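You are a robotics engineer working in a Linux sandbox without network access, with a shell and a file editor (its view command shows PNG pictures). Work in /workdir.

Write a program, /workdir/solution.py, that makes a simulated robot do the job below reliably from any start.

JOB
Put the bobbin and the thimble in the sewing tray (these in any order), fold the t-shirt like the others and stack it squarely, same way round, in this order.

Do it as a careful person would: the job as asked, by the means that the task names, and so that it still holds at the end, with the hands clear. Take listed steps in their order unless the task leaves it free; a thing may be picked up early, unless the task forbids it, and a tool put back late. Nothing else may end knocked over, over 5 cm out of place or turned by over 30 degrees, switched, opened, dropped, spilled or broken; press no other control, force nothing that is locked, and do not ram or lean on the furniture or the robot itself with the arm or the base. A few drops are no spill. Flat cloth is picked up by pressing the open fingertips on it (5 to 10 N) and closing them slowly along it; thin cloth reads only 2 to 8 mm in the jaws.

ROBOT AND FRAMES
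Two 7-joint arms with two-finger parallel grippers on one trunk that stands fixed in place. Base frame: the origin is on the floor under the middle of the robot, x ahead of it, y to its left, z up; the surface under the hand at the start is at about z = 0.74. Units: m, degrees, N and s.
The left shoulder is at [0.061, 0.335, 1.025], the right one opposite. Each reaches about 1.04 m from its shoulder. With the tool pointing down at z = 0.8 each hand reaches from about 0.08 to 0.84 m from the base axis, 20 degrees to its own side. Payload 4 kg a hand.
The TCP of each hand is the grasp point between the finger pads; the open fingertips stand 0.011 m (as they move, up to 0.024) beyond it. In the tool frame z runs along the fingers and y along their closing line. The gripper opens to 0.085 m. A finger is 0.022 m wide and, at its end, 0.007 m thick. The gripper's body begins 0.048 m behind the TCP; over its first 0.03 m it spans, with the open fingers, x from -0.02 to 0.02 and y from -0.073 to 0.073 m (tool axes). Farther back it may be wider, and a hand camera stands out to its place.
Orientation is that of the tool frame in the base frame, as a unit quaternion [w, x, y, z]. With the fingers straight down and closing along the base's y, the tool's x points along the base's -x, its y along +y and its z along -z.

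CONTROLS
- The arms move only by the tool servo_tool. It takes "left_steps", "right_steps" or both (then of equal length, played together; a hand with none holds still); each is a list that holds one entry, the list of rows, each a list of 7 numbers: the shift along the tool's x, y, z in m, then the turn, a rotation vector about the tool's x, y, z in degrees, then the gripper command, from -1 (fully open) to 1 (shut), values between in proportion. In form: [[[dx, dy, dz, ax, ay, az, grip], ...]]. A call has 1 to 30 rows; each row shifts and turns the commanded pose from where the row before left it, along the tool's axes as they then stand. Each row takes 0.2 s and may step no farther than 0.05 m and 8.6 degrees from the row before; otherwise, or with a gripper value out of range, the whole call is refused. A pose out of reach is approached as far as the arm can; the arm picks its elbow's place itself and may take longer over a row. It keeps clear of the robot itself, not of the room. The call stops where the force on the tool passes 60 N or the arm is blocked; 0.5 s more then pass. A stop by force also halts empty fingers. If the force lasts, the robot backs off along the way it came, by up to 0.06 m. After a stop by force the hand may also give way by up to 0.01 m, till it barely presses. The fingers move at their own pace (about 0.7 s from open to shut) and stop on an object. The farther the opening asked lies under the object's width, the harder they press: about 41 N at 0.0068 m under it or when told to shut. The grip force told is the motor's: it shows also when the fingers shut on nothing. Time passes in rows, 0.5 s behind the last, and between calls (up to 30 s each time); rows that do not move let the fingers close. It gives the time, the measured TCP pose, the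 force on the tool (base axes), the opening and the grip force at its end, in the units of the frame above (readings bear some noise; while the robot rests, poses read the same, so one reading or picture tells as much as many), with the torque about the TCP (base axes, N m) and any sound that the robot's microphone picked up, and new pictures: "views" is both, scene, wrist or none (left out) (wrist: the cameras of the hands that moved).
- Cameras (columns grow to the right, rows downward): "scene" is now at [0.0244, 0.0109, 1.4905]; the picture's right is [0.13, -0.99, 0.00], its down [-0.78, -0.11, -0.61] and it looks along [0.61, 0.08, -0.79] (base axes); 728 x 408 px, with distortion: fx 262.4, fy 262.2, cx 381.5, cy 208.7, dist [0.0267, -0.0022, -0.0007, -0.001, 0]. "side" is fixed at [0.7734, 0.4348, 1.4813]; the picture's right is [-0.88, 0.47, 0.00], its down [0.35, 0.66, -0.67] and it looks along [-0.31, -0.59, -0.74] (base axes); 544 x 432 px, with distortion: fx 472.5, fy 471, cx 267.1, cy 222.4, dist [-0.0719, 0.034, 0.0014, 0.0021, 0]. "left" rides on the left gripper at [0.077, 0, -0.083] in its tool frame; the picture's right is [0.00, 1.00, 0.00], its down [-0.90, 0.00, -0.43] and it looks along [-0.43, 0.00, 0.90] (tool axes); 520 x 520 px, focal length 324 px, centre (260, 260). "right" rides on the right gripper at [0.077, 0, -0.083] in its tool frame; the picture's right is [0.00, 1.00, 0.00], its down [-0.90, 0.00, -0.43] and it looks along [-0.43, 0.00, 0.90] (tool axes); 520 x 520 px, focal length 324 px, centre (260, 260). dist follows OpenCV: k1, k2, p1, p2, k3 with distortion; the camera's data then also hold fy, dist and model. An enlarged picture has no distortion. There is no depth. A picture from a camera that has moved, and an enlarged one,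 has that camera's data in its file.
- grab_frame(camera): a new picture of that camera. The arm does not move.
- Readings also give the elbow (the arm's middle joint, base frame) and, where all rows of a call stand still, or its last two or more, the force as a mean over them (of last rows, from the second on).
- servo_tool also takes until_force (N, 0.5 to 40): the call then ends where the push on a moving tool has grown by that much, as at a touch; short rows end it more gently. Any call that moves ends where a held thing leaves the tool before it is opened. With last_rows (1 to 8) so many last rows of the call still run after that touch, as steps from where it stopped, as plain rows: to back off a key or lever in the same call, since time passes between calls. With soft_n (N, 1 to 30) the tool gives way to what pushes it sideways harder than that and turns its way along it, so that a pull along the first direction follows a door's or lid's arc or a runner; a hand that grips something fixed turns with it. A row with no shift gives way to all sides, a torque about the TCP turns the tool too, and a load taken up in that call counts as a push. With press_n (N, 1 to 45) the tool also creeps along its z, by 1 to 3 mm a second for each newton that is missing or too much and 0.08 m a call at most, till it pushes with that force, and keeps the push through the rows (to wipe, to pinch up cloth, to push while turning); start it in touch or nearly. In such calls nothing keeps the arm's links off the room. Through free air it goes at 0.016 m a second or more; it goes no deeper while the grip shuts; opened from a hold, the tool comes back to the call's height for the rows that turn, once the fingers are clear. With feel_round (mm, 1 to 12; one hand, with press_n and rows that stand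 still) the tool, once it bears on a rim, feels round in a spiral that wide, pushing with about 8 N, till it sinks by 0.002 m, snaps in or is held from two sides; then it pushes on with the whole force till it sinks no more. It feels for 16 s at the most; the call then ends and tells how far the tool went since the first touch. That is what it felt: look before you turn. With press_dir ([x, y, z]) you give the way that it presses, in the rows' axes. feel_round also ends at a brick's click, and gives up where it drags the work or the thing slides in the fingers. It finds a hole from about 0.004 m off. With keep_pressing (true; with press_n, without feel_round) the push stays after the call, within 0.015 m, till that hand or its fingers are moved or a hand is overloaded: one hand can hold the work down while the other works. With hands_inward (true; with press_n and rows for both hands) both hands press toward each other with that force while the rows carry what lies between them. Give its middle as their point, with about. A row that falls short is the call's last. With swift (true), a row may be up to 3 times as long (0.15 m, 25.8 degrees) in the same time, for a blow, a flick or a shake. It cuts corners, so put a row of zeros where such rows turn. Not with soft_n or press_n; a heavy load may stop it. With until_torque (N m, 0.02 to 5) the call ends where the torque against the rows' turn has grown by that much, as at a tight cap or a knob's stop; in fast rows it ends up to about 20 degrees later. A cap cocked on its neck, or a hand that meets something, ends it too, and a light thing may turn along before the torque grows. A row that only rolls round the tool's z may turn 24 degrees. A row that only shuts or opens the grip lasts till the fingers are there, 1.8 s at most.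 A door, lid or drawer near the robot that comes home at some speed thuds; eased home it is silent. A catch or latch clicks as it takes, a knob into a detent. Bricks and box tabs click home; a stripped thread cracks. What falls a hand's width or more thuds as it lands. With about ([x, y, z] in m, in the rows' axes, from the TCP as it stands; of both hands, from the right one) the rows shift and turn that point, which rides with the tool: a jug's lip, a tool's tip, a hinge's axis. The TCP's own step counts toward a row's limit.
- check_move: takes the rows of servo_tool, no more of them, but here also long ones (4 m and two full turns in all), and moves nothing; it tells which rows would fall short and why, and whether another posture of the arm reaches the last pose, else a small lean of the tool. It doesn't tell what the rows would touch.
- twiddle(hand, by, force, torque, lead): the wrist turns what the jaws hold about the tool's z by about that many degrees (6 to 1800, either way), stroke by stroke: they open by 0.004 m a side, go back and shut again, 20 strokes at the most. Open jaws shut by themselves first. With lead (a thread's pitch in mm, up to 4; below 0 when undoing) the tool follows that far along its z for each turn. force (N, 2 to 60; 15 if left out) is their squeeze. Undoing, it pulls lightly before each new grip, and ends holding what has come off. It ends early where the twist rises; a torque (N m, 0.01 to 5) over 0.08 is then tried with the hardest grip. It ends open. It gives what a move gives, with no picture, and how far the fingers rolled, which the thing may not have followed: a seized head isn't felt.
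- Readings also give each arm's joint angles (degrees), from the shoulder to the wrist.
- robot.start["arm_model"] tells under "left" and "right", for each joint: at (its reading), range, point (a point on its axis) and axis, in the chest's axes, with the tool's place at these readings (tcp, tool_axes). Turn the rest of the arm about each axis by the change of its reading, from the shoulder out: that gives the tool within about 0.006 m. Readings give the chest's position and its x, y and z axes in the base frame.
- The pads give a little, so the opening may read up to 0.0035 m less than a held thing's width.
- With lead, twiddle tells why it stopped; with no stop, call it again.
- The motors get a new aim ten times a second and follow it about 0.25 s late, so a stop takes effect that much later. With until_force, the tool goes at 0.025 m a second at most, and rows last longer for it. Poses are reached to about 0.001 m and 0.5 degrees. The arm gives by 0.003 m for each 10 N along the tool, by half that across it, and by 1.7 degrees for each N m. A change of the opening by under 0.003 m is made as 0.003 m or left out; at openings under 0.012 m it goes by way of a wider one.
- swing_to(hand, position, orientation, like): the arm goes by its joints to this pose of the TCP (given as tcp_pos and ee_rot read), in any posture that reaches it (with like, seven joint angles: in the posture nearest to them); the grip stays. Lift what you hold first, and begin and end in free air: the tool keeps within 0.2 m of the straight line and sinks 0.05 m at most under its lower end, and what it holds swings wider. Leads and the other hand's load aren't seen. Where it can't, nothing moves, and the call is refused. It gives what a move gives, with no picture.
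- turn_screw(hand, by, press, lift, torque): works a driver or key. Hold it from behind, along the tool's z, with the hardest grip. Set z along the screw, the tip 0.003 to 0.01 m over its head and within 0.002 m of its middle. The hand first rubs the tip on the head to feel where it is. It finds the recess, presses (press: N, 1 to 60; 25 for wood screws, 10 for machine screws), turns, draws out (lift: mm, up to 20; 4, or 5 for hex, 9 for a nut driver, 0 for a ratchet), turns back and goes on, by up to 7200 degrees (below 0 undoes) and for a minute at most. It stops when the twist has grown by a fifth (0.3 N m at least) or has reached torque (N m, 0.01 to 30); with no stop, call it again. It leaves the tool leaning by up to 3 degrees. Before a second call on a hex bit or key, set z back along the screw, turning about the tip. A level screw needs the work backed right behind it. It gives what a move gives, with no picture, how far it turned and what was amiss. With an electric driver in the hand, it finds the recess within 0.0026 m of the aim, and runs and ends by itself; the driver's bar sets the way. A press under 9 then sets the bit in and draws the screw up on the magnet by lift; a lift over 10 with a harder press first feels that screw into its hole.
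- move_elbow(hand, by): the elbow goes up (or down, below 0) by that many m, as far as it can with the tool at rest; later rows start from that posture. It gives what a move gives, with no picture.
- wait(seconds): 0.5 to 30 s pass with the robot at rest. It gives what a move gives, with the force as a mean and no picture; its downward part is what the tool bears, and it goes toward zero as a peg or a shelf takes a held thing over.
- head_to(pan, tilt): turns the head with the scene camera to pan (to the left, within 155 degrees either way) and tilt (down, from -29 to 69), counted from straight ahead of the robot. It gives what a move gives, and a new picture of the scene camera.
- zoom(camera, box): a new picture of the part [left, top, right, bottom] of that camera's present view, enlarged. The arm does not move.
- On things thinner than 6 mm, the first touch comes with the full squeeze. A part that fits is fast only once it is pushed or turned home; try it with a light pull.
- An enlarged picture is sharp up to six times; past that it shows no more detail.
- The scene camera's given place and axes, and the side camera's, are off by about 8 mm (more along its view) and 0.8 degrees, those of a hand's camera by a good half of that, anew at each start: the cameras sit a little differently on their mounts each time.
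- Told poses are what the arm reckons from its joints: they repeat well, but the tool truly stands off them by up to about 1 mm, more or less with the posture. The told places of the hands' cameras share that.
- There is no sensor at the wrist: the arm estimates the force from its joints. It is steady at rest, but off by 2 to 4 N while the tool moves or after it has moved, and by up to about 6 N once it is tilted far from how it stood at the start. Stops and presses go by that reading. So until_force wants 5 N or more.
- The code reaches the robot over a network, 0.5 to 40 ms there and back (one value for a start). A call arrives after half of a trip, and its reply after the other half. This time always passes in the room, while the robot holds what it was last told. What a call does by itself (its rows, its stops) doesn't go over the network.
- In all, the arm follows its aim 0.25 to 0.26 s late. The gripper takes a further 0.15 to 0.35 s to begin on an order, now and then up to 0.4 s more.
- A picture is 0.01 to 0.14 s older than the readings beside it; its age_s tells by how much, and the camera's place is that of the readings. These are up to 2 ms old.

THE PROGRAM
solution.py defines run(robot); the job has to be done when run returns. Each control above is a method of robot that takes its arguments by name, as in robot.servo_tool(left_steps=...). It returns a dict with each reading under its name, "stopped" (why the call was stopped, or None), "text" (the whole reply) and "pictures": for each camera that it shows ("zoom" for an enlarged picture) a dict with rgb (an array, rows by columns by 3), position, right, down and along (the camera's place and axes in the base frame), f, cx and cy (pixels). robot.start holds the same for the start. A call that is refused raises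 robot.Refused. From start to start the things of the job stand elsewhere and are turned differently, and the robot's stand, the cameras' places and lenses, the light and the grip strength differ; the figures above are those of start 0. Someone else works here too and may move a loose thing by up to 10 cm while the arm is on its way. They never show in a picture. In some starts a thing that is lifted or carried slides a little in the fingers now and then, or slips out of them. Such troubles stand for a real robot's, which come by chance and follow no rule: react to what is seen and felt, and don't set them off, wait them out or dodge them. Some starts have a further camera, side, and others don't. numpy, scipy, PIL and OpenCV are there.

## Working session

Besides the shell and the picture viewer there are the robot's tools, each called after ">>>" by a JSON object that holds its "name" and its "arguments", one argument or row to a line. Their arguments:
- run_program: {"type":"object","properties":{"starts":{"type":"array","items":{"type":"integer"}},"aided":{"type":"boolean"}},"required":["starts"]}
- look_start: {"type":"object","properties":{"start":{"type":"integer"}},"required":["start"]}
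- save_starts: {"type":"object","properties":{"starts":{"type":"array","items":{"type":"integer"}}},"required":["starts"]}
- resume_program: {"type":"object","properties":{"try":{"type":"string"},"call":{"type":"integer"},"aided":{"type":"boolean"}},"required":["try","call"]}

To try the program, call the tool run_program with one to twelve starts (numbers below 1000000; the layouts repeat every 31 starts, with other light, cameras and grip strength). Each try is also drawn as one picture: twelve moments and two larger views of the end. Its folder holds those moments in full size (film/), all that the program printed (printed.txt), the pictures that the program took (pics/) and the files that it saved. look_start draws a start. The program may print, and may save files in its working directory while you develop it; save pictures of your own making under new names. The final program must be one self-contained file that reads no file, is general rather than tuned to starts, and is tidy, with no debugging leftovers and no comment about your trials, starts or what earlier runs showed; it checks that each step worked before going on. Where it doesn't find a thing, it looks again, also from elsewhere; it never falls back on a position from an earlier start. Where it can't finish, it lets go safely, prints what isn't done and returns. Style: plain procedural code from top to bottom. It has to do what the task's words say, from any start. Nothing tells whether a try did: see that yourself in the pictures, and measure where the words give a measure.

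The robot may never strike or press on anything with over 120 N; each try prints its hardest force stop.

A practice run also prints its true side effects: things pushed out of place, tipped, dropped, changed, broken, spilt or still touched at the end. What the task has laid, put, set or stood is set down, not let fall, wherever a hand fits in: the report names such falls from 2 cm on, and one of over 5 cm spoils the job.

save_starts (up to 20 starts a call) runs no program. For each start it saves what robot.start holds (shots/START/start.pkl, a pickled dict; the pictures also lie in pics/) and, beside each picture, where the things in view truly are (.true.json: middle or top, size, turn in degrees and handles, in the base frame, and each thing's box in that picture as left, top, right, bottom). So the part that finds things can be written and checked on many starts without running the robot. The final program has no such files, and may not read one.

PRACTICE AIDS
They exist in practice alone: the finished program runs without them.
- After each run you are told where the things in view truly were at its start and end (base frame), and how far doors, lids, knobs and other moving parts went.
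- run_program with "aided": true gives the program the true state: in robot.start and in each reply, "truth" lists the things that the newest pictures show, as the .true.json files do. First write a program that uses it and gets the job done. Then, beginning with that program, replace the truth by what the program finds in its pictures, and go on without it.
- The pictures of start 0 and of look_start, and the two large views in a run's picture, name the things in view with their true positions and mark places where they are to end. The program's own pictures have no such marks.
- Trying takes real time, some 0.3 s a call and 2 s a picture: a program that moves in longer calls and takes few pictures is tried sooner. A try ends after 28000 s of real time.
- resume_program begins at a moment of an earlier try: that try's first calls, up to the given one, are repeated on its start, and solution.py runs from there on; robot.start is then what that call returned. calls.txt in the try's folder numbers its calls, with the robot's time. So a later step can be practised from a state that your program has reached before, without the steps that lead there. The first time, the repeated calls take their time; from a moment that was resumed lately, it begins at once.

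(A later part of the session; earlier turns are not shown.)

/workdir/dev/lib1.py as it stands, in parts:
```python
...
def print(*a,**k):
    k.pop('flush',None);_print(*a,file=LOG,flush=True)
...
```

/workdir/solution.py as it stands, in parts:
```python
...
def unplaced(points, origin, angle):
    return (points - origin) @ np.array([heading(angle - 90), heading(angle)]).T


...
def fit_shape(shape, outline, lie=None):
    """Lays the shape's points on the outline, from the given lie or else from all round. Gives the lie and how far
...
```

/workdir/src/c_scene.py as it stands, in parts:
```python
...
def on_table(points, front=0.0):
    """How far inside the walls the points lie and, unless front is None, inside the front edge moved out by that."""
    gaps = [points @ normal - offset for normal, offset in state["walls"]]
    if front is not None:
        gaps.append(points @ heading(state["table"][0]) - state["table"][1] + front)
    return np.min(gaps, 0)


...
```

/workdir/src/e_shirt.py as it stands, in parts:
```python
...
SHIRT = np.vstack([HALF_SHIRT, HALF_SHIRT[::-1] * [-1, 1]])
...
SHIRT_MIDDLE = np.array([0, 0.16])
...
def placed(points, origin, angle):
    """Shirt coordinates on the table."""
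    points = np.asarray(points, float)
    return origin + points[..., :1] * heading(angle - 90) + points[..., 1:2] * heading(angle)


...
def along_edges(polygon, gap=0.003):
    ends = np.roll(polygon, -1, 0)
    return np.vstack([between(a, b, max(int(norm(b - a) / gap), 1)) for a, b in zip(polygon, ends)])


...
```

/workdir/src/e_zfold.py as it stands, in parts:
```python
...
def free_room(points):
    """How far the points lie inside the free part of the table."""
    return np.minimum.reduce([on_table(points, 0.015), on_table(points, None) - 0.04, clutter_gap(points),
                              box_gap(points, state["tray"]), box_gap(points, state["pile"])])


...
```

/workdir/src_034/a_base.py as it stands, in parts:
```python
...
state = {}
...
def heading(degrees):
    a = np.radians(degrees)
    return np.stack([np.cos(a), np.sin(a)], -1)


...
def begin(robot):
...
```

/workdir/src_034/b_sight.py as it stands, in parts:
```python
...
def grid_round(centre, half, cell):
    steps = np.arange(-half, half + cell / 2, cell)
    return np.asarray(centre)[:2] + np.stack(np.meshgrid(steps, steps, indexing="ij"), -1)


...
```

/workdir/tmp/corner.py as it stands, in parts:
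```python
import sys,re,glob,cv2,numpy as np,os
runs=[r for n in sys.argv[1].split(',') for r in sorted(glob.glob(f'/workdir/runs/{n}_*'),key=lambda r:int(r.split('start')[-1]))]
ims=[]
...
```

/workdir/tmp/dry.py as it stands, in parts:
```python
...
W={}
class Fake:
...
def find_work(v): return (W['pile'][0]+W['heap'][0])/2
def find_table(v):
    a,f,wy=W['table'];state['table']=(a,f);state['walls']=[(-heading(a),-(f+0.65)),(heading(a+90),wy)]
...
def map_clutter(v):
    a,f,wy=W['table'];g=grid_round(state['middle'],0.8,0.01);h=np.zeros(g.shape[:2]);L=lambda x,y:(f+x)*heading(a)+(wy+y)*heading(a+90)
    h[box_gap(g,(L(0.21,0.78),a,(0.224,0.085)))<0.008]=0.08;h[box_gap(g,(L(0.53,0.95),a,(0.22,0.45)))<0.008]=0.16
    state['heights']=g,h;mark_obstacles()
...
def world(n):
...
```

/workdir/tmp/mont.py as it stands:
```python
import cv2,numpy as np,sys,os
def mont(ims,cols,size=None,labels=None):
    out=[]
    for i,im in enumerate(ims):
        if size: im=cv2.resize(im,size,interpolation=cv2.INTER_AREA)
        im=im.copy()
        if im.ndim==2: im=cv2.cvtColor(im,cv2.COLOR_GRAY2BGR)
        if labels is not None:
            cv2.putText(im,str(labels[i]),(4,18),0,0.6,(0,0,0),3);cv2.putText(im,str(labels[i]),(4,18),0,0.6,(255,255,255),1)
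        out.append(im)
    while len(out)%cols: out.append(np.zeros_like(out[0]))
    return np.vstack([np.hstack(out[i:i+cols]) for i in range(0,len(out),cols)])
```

View /workdir/tmp/a.png

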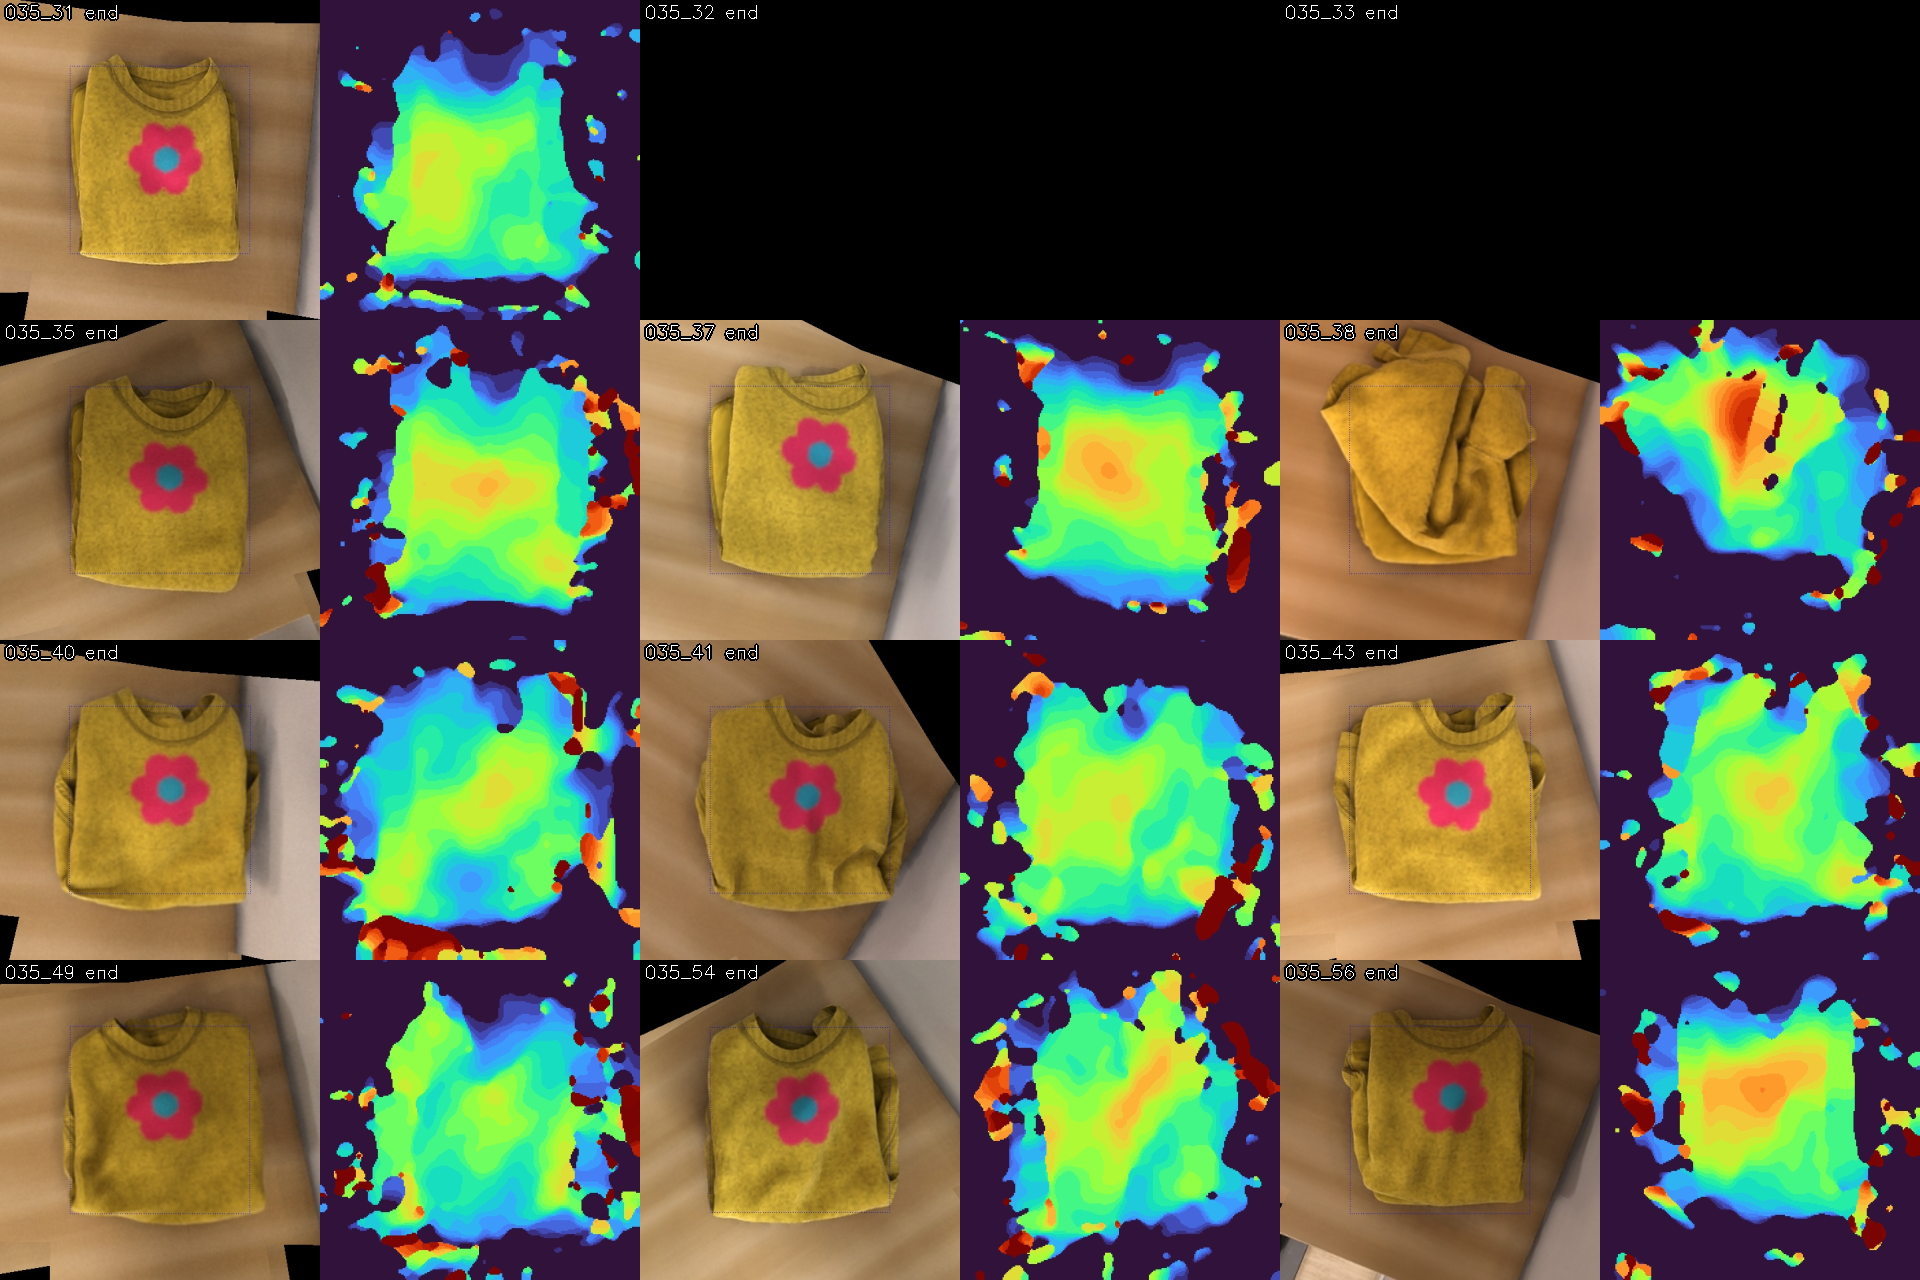

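```bash
cd /workdir && awk '$1>158 && $1<170' runs/035_start32/joints.txt | cut -c1-200; awk '$1>219 && $1<243' runs/035_start38/joints.txt | cut -c1-230; cat > tmp/seq.py <<'E'
import sys; sys.path.insert(0,'/workdir/tmp')
from mont import *
import glob,re
runs=[r for n in sys.argv[1].split(',') for r in sorted(glob.glob(f'/workdir/runs/{n}'),key=lambda r:int(r.split('start')[-1]))]
sz=int(sys.argv[2]);cols=int(sys.argv[3]);skip=int(sys.argv[4]) if len(sys.argv)>4 else 2;ims=[];lab=[]
for r in runs:
  fs=sorted([f for f in glob.glob(f'{r}/*_*.jpg') if 'H_' not in f],key=lambda f:int(re.findall(r'_(\d+)\.jpg',f)[0]))[skip:]+glob.glob(f'{r}/end.jpg')
  for i in range(cols):
    ims.append(cv2.resize(cv2.imread(fs[i]),(sz,sz),interpolation=cv2.INTER_AREA) if i<len(fs) else np.zeros((sz,sz,3),np.uint8));lab.append((r.split('start')[-1]+' ' if i==0 else '')+fs[i].split('/')[-1].split('_')[0] if i<len(fs) else '')
cv2.imwrite('/workdir/tmp/a.png',mont(ims,cols,None,lab))
E
python3 tmp/seq.py '035_start4[0139],035_start5?' 330 5; for s in 31 35 37 40 41 43 49 54 56; do echo $s $(grep -h "route hem" runs/035_start$s/log.txt | cut -c1-90); done
```

```text
162.3 [-18.   5.   3. 101.  -0.  73.   1.] [0.379 0.448 1.044] [-1.  1.  1.] 0.0853 [ 25.  28.   2.  98.  -1.  54. -87.] [ 0.47  -0.146  0.904] [-1.  1. -1.] 0.0853 
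165.3 [ 30.  44.   0.  72.   0.  63. -17.] [0.562 0.047 0.874] [-1.  1.  2.] 0.0853 [ 25.  28.   2.  98.  -1.  54. -87.] [ 0.47  -0.146  0.904] [-1.  1. -1.] 0.0853 
166.8 [ 29.  52.   0.  77.   0.  51. -16.] [0.563 0.057 0.773] [-2.  2.  2.] 0.02 [ 26.  29.   2. 100.  -0.  51. -87.] [ 0.47  -0.146  0.885] [-1.  1. -1.] 0.0281 stopped in row 4 (left hand): the for
168.1 [ 29.  52.   0.  77.   0.  51. -16.] [0.563 0.057 0.774] [-1.  2.  1.] 0.02 [ 26.  29.   2. 100.  -0.  51. -87.] [ 0.47  -0.146  0.885] [-1.  1. -0.] 0.02 
169.4 [ 29.  45.   0.  73.   0.  62. -16.] [0.563 0.058 0.865] [-2.  1.  1.] 0.02 [ 26.  28.   2.  98.  -0.  54. -87.] [ 0.47  -0.146  0.905] [-1.  1. -2.] 0.02 
219.4 [-16.   5.   4. 102.  -0.  73.   0.] [0.38  0.445 1.044] [-1.  1. -1.] 0.0597 [ 45.  36.   9.  60.  18.  82. -85.] [ 0.57  -0.051  1.044] [-3. -4.  1.] 0.0847 
220.2 [-16.   5.   4. 102.  -0.  73.   0.] [0.38  0.445 1.044] [-1.  0. -1.] 0.0597 [ 45.  36.   9.  61.  18.  81. -86.] [ 0.57  -0.051  1.044] [-3. -1.  0.] 0.0847 
226.2 [-16.   5.   4. 102.  -0.  73.   0.] [0.38  0.445 1.044] [-1.  1. -0.] 0.0597 [  2.  64.   4.  26.   8.  92. -48.] [ 0.742 -0.375  0.904] [-2. -0. -1.] 0.0847 
228.6 [ 16.  36.   1.  63.  -2.  79. -20.] [0.604 0.166 1.006] [-2.  1.  0.] 0.0597 [  2.  64.   4.  26.   8.  92. -48.] [ 0.742 -0.375  0.903] [-2. -0. -0.] 0.0847 
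230.2 [ 33.  51.  -1.  44.  -2.  81. -30.] [ 0.602 -0.044  0.949] [-1.  1.  0.] 0.0597 [  2.  64.   4.  26.   8.  92. -48.] [ 0.742 -0.376  0.903] [-2. -1. -0.] 0.0847 
235.0 [ 48.  65.  -2.  28.  -3.  82. -38.] [ 0.512 -0.229  0.88 ] [-1.  0.  1.] 0.0597 [  2.  64.   4.  26.   8.  92. -48.] [ 0.742 -0.375  0.903] [-3. -1. -0.] 0.0847 
238.4 [ 42.  72. -50.  27.  45.  85. -51.] [ 0.509 -0.235  0.85 ] [-1. -1. -0.] 0.0277 [  2.  65.   4.  26.   8.  92. -50.] [ 0.742 -0.375  0.894] [-3.  0. -1.] 0.0277 
239.3 [ 42.  73. -50.  28.  45.  84. -51.] [ 0.509 -0.236  0.845] [-2.  0.  1.] 0.0277 [  2.  65.   4.  26.   8.  92. -50.] [ 0.742 -0.375  0.894] [-3.  0. -0.] 0.0277 
240.7 [ 42.  73. -50.  28.  45.  84. -51.] [ 0.509 -0.236  0.842] [-2. -0.  0.] 0 [  2.  65.   4.  26.   8.  92. -50.] [ 0.742 -0.375  0.894] [-3.  0. -1.] 0.0277 
242.0 [ 42.  73. -50.  28.  45.  84. -51.] [ 0.509 -0.236  0.842] [-2. -0.  0.] 0.0327 [  2.  65.   4.  26.   8.  92. -50.] [ 0.742 -0.375  0.894] [-3.  0. -1.] 0.0277 
242.8 [ 42.  73. -50.  28.  45.  85. -51.] [ 0.509 -0.236  0.846] [-1.  1. -1.] 0.0327 [  2.  65.   4.  26.   8.  92. -50.] [ 0.742 -0.375  0.894] [-3.  0. -1.] 0.0277 
31 362 route hem 7.782 {'left': 1, 'right': 0} real 769 (226.6 266.6)
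35 396 route hem 12.62 {'left': 0, 'right': 0} real 977 (228.2 228.2)
37 387 route hem 11.05 {'left': 1, 'right': 0} real 1023 (186.7 226.7)
40 319 route hem 10.65 {'left': 0, 'right': 0} real 682 (273.3 273.3)
41 384 route hem 16.29 {'left': 0, 'right': 0} real 851 (246.1 246.1)
43 377 route hem 20.43 {'left': 1, 'right': 0} real 1030 (205.1 245.1)
49 385 route hem 12.3 {'left': 0, 'right': 0} real 901 (235 235)
54 391 route hem 27.53 {'left': 1, 'right': 0} real 931 (178.2 218.2)
56 359 route hem 18.7 {'left': 1, 'right': 0} real 1017 (274.3 314.3)
```

View /workdir/tmp/a.png

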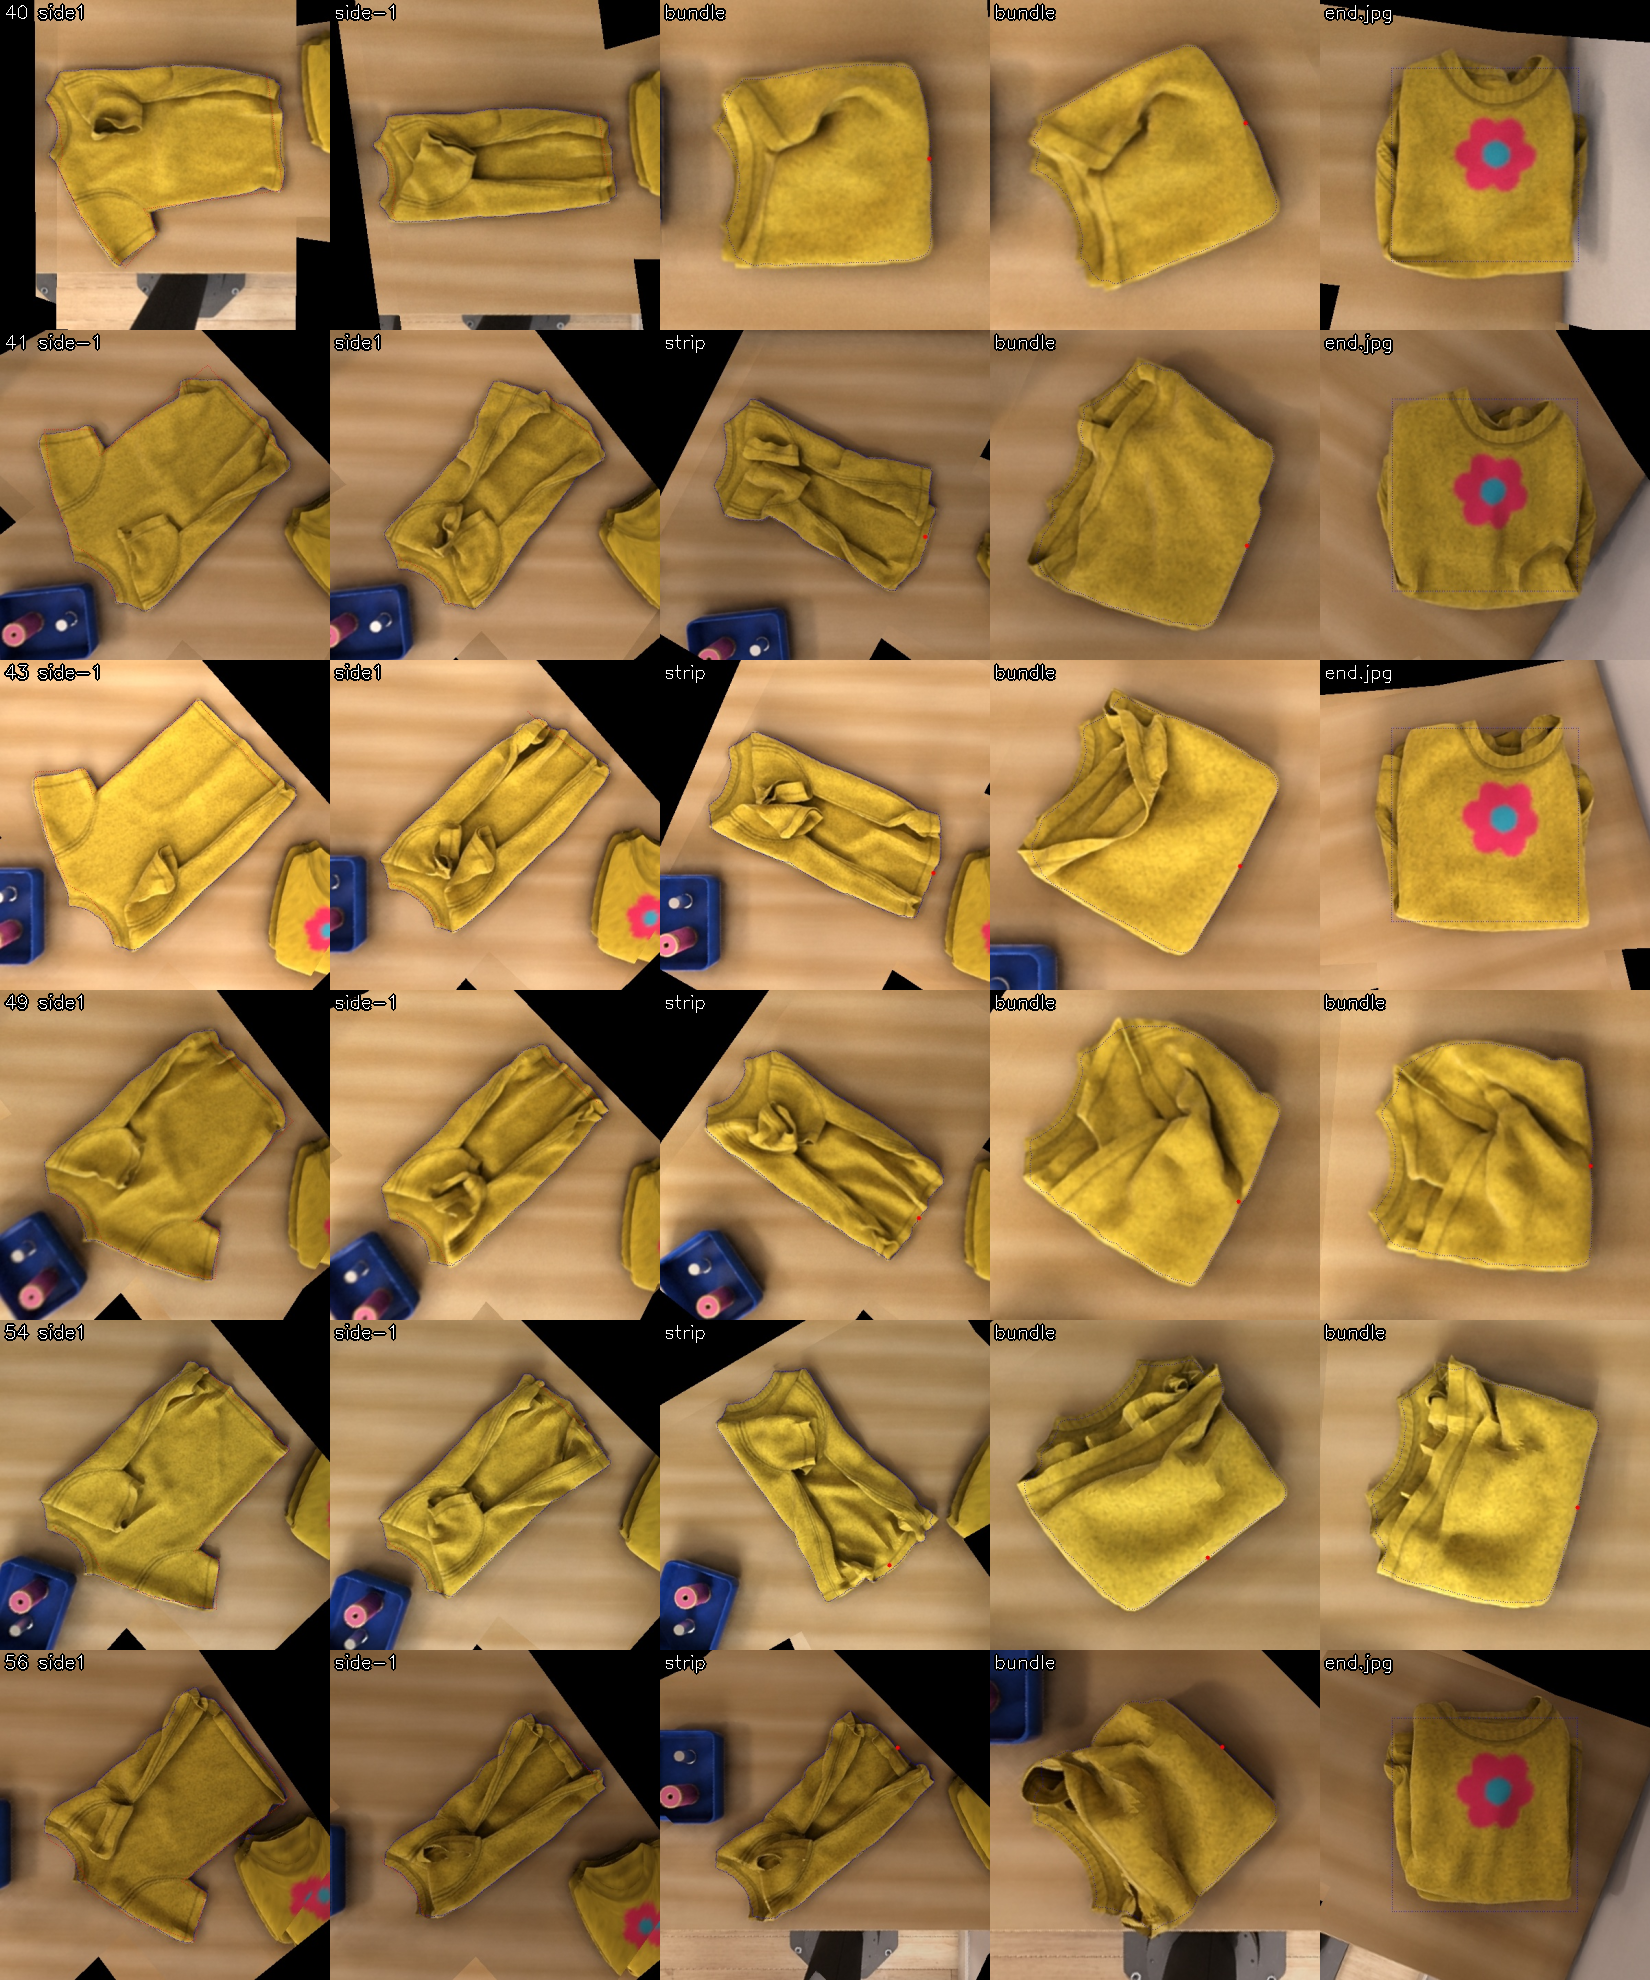

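```bash
cd /workdir && for s in 31 35 37 40 41 43 49 54 56; do echo $s $(grep -h -E " side-?1 " runs/035_start$s/log.txt | tail -1| grep -o '\[\[.*\]\]' ) $(grep -h -E " bundle " runs/035_start$s/log.txt | tail -1| cut -d')' -f2); done; cat > tmp/t41.py <<'E'
import sys
A=sys.argv[1:];sys.argv=sys.argv[:1]
exec(open('/workdir/tmp/dry.py').read())
ims=[]
for n in range(31):
    world(n);state.clear();begin(Fake(n));state['middle']=find_work(0);find_table(0);state['tray']=W['tray'];state['pile']=W['pile'];map_clutter(0)
    a0,f,wy=W['table'];centres=grid_round(state['middle'],0.45,0.005).reshape(-1,2);centres=centres[(on_table(centres)>0.15)&(centres@heading(a0)<max(0.68,f+0.26))]
    rim=along_edges(SHIRT,0.015)-SHIRT_MIDDLE;rim=np.vstack([rim,0.6*rim[::4],0.2*rim[::16]]);out=[]
    for a in (60,70,80,90,100,110,120,135):
        room=free_room(placed(rim,centres[:,None],a0+a)).min(1);out.append(room.max())
    L=lambda p:np.array([p@heading(a0)-f,p@heading(a0+90)-wy])
    print(n,'front %.2f wall %.2f'%(f,wy),'tray',L(W['tray'][0]),round(W['tray'][1]),'pile',L(W['pile'][0]),round(W['pile'][1]-a0),(np.array(out)*100).round(1))
E
python3 tmp/t41.py
```

```text
31 [[-0.094 -0.091 -0.087 -0.079 -0.075 -0.069 -0.063] [ 0.064 0.067 0.069 0.069 0.07 0.073 0.075]] 0.1649 0.1557 top None
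35 [[-0.061 -0.073 -0.078 -0.079 -0.077 -0.077 -0.071] [ 0.061 0.065 0.067 0.068 0.071 0.077 0.083]] 0.1737 0.1604 top None
37 [[-0.054 -0.055 -0.06 -0.061 -0.065 -0.067 -0.067] [ 0.08 0.08 0.081 0.077 0.071 0.068 0.063]] 0.168 0.146 top None
40 [[-0.083 -0.083 -0.083 -0.08 -0.074 -0.071 -0.066] [ 0.052 0.065 0.074 0.08 0.08 0.087 0.092]] 0.1744 0.1649 top None
41 [[-0.071 -0.062 -0.067 -0.07 -0.074 -0.081 -0.082] [ 0.102 0.116 0.095 0.091 0.089 0.091 0.093]] 0.172 0.1935 top None
43 [[-0.1 -0.099 -0.101 -0.093 -0.088 -0.086 -0.078] [ 0.045 0.058 0.066 0.071 0.075 0.081 0.083]] 0.1677 0.176 top None
49 [[-0.072 -0.075 -0.075 -0.072 -0.069 -0.066 -0.064] [ 0.08 0.088 0.09 0.092 0.092 0.096 0.097]] 0.1755 0.1813 top None
54 [[-0.104 -0.094 -0.082 -0.079 -0.077 -0.074 -0.073] [ 0.076 0.077 0.08 0.078 0.078 0.083 0.086]] 0.1662 0.1828 top None
56 [[-0.065 -0.068 -0.076 -0.075 -0.074 -0.074 -0.067] [ 0.091 0.082 0.072 0.063 0.062 0.06 0.063]] 0.1625 0.1655 top None
0 front 0.40 wall -0.50 tray [0.23 0.64] 0 pile [0.376 0.133] 0 [3.3 3.4 1.6 2.7 2.7 2.7 2.2 1.4]
1 front 0.30 wall -0.50 tray [0.23 0.64] 0 pile [0.205 0.154] 24 [1.7 1.8 1.5 0.9 2.1 4.2 5.1 4.2]
2 front 0.20 wall -0.50 tray [0.23 0.64] 0 pile [0.294 0.139] 4 [0.4 1.3 2.1 2.8 2.6 2.4 2.4 2.3]
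3 front 0.20 wall -0.50 tray [0.23 0.64] 0 pile [0.29  0.151] -3 [0.2 1.1 1.9 2.4 2.1 2.4 2.4 2.3]
4 front 0.40 wall -0.55 tray [0.23 0.64] 0 pile [0.207 0.162] -22 [-0.1  1.2  0.4 -0.  -0.3 -0.6 -0.5 -0.2]
5 front 0.25 wall -0.55 tray [0.23 0.64] 0 pile [0.349 0.174] 3 [1.6 1.6 0.3 1.3 1.5 1.5 0.8 1.1]
6 front 0.40 wall -0.60 tray [0.23 0.64] 0 pile [0.378 0.143] 14 [3.2 2.9 1.9 2.5 2.9 3.2 2.4 1.4]
7 front 0.35 wall -0.55 tray [0.23 0.64] 0 pile [0.204 0.148] 15 [0.7 1.2 1.1 0.9 1.  0.6 1.3 2.3]
8 front 0.45 wall -0.60 tray [0.23 0.64] 0 pile [0.246 0.147] -2 [-0.3  0.2  0.9  1.9  0.9  0.2 -0.7 -1.1]
9 front 0.35 wall -0.50 tray [0.23 0.64] 0 pile [0.265 0.104] 2 [1.7 2.5 3.4 4.  3.7 2.5 2.  1.4]
10 front 0.35 wall -0.75 tray [0.176 0.59 ] 96 pile [0.298 0.149] 34 [-0.7 -1.1 -1.2 -1.3 -0.5 -0.5 -0.5 -0.3]
11 front 0.30 wall -0.50 tray [0.23 0.64] 0 pile [0.271 0.167] -27 [1.  1.4 0.7 0.5 0.7 1.3 1.9 2.4]
12 front 0.40 wall -0.60 tray [0.23 0.64] 0 pile [0.231 0.176] -17 [-1.2  0.1 -0.1 -0.3 -0.8 -1.4 -1.5 -1.4]
13 front 0.20 wall -0.50 tray [0.094 0.517] 178 pile [0.278 0.128] 17 [4.4 4.8 4.3 3.5 2.7 3.2 3.6 4.1]
table (np.float64(45.652044020746864), np.float64(0.483064375855388), np.float64(-0.4950864022459344))
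14 front 0.48 wall -0.50 tray [0.116 0.418] -43 pile [0.346 0.122] 0 [-0.5 -0.5 -0.5 -0.5 -0.5 -0.2 -0.1 -0.5]
15 front 0.40 wall -0.60 tray [0.091 0.607] 69 pile [0.302 0.138] 0 [ 0.5 -0.5  0.4  1.9  1.8  1.5  1.6  2. ]
16 front 0.35 wall -0.65 tray [0.23 0.64] 0 pile [0.192 0.154] 26 [0.5 0.8 0.7 0.3 0.1 1.3 2.4 2.7]
17 front 0.30 wall -0.50 tray [0.23 0.64] 0 pile [0.352 0.168] 28 [1.9 1.7 1.1 1.1 1.  1.4 1.8 0.4]
18 front 0.30 wall -0.55 tray [0.158 0.61 ] -146 pile [0.242 0.161] -10 [2.2 2.1 3.  3.2 3.2 3.2 3.2 4.7]
19 front 0.25 wall -0.55 tray [0.23 0.64] 0 pile [0.201 0.114] -2 [3.5 3.8 4.1 4.1 3.7 4.8 5.1 5.5]
20 front 0.25 wall -0.55 tray [0.23 0.64] 0 pile [0.2   0.161] 15 [1.6 1.6 1.5 1.4 3.2 4.9 4.8 4.3]
21 front 0.25 wall -0.55 tray [0.23 0.64] 0 pile [0.281 0.171] -26 [0.9 1.1 0.9 1.1 1.7 2.3 2.7 2.5]
22 front 0.40 wall -0.60 tray [0.23 0.64] 0 pile [0.158 0.154] 28 [ 0.2  0.5  0.5  0.2 -0.3 -0.   1.4  1.7]
23 front 0.40 wall -0.55 tray [0.112 0.622] -19 pile [0.265 0.155] -31 [-0.6 -0.9 -0.4 -0.2 -0.2 -0.4 -0.5  1.4]
24 front 0.25 wall -0.55 tray [0.23 0.64] 0 pile [0.369 0.129] 5 [3.2 2.9 2.  3.1 3.4 3.  3.  1.8]
25 front 0.40 wall -0.50 tray [0.23 0.64] 0 pile [0.178 0.161] 24 [-0.2  0.1  0.1  0.  -0.2 -0.5 -0.2  0.6]
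26 front 0.30 wall -0.50 tray [0.23 0.64] 0 pile [0.203 0.165] 39 [1.6 1.1 1.  1.6 2.2 3.9 5.  3.5]
27 front 0.40 wall -0.50 tray [0.23 0.64] 0 pile [0.251 0.155] -13 [-0.7  0.5  1.1  0.8  0.3 -0.4 -1.  -0.9]
28 front 0.25 wall -0.65 tray [0.23 0.64] 0 pile [0.337 0.163] -21 [2.1 2.3 1.1 0.9 1.3 1.9 1.9 1.8]
29 front 0.30 wall -0.50 tray [0.23 0.64] 0 pile [0.294 0.188] -8 [-0.2 -0.   0.5  0.3 -0.2 -0.2  0.3  0.2]
30 front 0.40 wall -0.50 tray [0.113 0.564] -86 pile [0.3  0.15] 11 [-0.9 -1.8 -1.6 -0.8 -0.5 -0.5 -0.5 -1. ]
```

```bash
cd /workdir && cat > tmp/t42.py <<'E'
import sys; sys.path.insert(0,'/workdir/tmp')
from mont import *
import glob,re
runs=[r for n in sys.argv[1].split(',') for r in sorted(glob.glob(f'/workdir/runs/{n}_*'),key=lambda r:int(r.split('start')[-1]))]
hd=lambda a:np.array([np.cos(np.radians(a)),np.sin(np.radians(a))])
ims=[];lab=[]
for r in runs:
  L=open(r+'/log.txt').read()
  for m in re.finditer(r"route side (\S+) \{'left': (\d), 'right': (\d)\} real \d+ \((\S+) (\S+)\)\n\d+ +left (.*)\n\d+ +right (.*)\n(?:.*\n)*?\d+ side(-?1) \(\(\[([^\]]*)\] (\S+)\)",L):
    side=int(m[8]);a=float(m[10]);f=glob.glob(f'{r}/side{side}_*.jpg')[0];im=cv2.imread(f)
    im=cv2.warpAffine(im,cv2.getRotationMatrix2D((240,240),-a,1),(480,480))
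    im=im[50:430,110:370] 
    inward=-side*hd(a-90);t=[]
    for b,k in((m[4],m[6]),(m[5],m[7])):
      K=np.array(eval('['+k.replace(' ',',')+']'),float);t.append('b%.0f l%.0f>%.0f/%.0f'%(np.degrees(np.arccos(-hd(float(b))@inward)),-K[1 if k is m[6] else 3,1:]@inward,-K[7,1:]@inward,K[7,1:]@hd(a)))
    im=np.ascontiguousarray(im)
    for y,s in((372,t[1]),(40,t[0])): cv2.putText(im,s,(4,y),0,0.6,(0,0,0),3);cv2.putText(im,s,(4,y),0,0.6,(255,255,255),1)
    ims.append(im);lab.append('%s s%d a%.0f'%(r.split('start')[-1],side,a))
cv2.imwrite('/workdir/tmp/a.png',mont(ims,7,None,lab))
E
python3 tmp/t42.py 035; for r in runs/035_*; do echo $(grep -h " lies " $r/log.txt | cut -c1-60) $(grep -h " flat " $r/log.txt| cut -c1-60); done
```

```text
104 set [ 0.605 0.141 0.753 180. 0.115 0. ] st 128 lies (2.347 [ 0.627 -0.239] 95.29 0.00844 0.07609) 206 flat (([ 0.633 -0.244] 93.86) 0.007088 0.0251) top None
106 set [ 0.506 0.139 0.774 179.656 0.115 -0. ] st 125 set [ 0.559 0.141 0.749 180.458 -0.116 0.343] st 131 lies (0.869 [ 0.739 -0.223] 135.3 0.02883 0.006109) 183 flat (([0.444 0.058] -41.04) 0.07286 0.1288) top None
110 set [ 0.405 0.139 0.753 179.885 0.114 -0.115] st 142 lies (0.283 [ 0.422 -0.255] 90.22 0.02393 0.07406) 234 flat (([ 0.405 -0.262] 82.45) 0.007315 0.03519) top None
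102 set [ 0.605 0.091 0.756 -179.771 0.114 0.2 124 set [ 0.657 0.091 0.749 180. -0.115 -0. ] st 130 lies (2.548 [ 0.845 -0.272] 135.3 0.02694 0.001309) 218 flat (([ 0.848 -0.271] 137.4) 0.007748 0.03416) top None
127 set [ 0.66 0.042 0.749 180.115 0.229 0.344] st 133 lies (0.9277 [ 0.693 -0.356] 110.1 0.03089 0.04961) 218 flat (([ 0.694 -0.364] 106.4) 0.006969 0.03132) top None
107 set [ 0.556 0.09 0.753 -179.771 0.229 0. 131 set [ 0.609 0.089 0.749 180.344 0.343 0.116] st 137 lies (1.409 [ 0.793 -0.276] 134.7 0.031 0.001005) 220 flat (([ 0.803 -0.28 ] 135.1) 0.007741 0.04063) top None
144 lies (0.4216 [ 0.584 -0.259] 94.67 0.0263 0.008307) 221 flat (([ 0.573 -0.276] 90.14) 0.008296 0.03292) top None
125 set [ 0.531 -0.186 0.749 -263.838 0.077 0.0 136 lies (4.743 [ 0.802 -0.447] 134.8 0.007747 -0.009157) 213 flat (([ 0.808 -0.458] 135.5) 0.006485 0.03756) top None
103 set [ 0.606 0.039 0.753 -180.229 -0. -0.1 126 set [ 0.659 0.038 0.75 179.885 -0.344 0. ] st 132 lies (4.02 [ 0.854 -0.3 ] 135.3 0.01312 -0.005792) 220 flat (([ 0.857 -0.309] 133.1) 0.009649 0.02725) top None
148 lies (1.251 [ 0.74 -0.226] 135.1 0.01933 0.006336) 233 flat (([ 0.744 -0.244] 128.4) 0.007554 0.03267) top None
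106 set [ 0.54 0.063 0.753 160.303 -0.133 -0.093] st 129 set [ 0.488 0.082 0.748 -199.697 0.152 0.2 140 lies (1.899 [ 0.81 -0.221] 134.8 0.02565 0.001519) 223 flat (([ 0.815 -0.226] 131.9) 0.00706 0.03023) top None
106 set [ 0.604 0.142 0.753 179.771 0.114 -0.115] st 132 lies (1.973 [ 0.794 -0.228] 130.3 0.01797 0.0286) 214 flat (([ 0.791 -0.23 ] 126.5) 0.008058 0.034) top None
```

View /workdir/tmp/a.png

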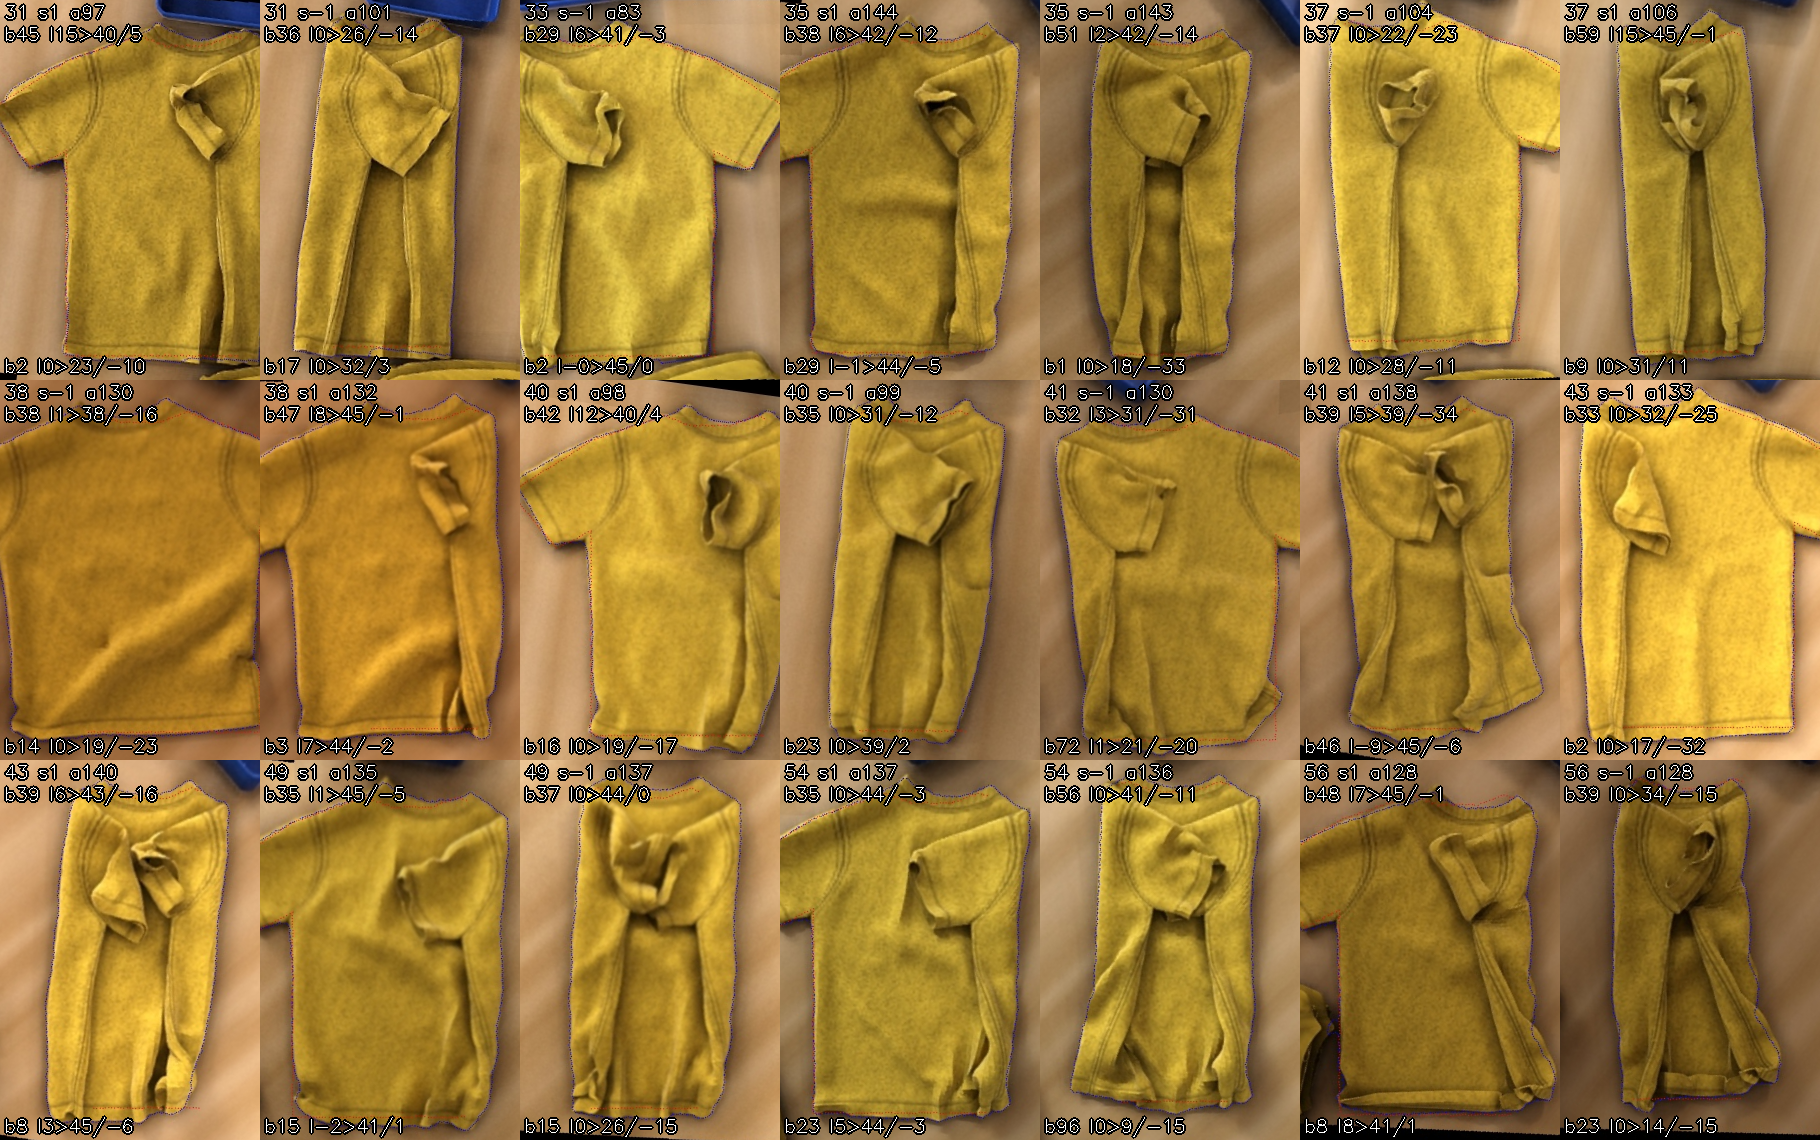

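```bash
cd /workdir && cat > tmp/t43.py <<'E'
import sys,os,glob
os.environ['DRY']='1'
exec(compile(open('/workdir/solution.py').read(),'/workdir/solution.py','exec'))
im0=np.full((1000,1300,3),255,np.uint8);P=lambda p:np.int32(np.c_[650+p[:,0]*2800,950-p[:,1]*2800])
for f in sorted(glob.glob('runs/03[45]_*/flat_*.jpg')):
    im=cv2.imread(f).astype(float);y=np.log(im[...,1]+8)-np.log(im[...,0]+8);t=np.median(y[200:280,200:280]);m=(cv2.GaussianBlur(y,(0,0),1)>t-0.35).astype(np.uint8)
    m=cv2.morphologyEx(m,cv2.MORPH_OPEN,np.ones((5,5)));c=max(cv2.findContours(m,cv2.RETR_EXTERNAL,cv2.CHAIN_APPROX_NONE)[0],key=cv2.contourArea)[:,0]
    o=np.c_[240-c[:,1],240-c[:,0]]*0.001
    lie,mis=fit_shape(along_edges(SHIRT),o)
    if mis.mean()>0.012 or cv2.contourArea(c)>99000: continue
    cv2.polylines(im0,[P(unplaced(o,*lie))],True,(200,120,0) if '034' in f else (0,160,0),1,cv2.LINE_AA);print(f[5:18],cv2.contourArea(c),round(mis.mean(),4),end='; ')
cv2.polylines(im0,[P(SHIRT)],True,(0,0,255),2)
for x in np.arange(-0.2,0.21,0.05): cv2.line(im0,tuple(P(np.array([[x,0]]))[0]+[0,40]),tuple(P(np.array([[x,0.34]]))[0]),(200,200,200))
for y in np.arange(0,0.34,0.05): cv2.line(im0,tuple(P(np.array([[-.22,y]]))[0]),tuple(P(np.array([[.22,y]]))[0]),(200,200,200))
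cv2.imwrite('tmp/a.png',im0)
E
python3 tmp/t43.py
```

```text
034_start117/ 81359.5 0.0089; 034_start148/ 86008.0 0.0058; 034_start179/ 86064.5 0.0045; 034_start210/ 84100.0 0.0057; 034_start24/f 85572.0 0.006; 034_start241/ 85631.0 0.0055; 034_start334/ 94734.5 0.0058; 034_start365/ 85073.5 0.0053; 034_start55/f 79424.5 0.0097; 034_start86/f 86008.0 0.0047; 035_start31/f 88709.0 0.0045; 035_start33/f 89017.5 0.0054; 035_start35/f 88339.0 0.0056; 035_start37/f 88267.5 0.0049; 035_start38/f 88924.0 0.0051; 035_start40/f 87886.5 0.0064; 035_start41/f 86219.5 0.0051; 035_start43/f 92006.0 0.0066; 035_start49/f 87887.0 0.0054; 035_start54/f 88762.0 0.0045; 035_start56/f 83381.5 0.0077; 
```

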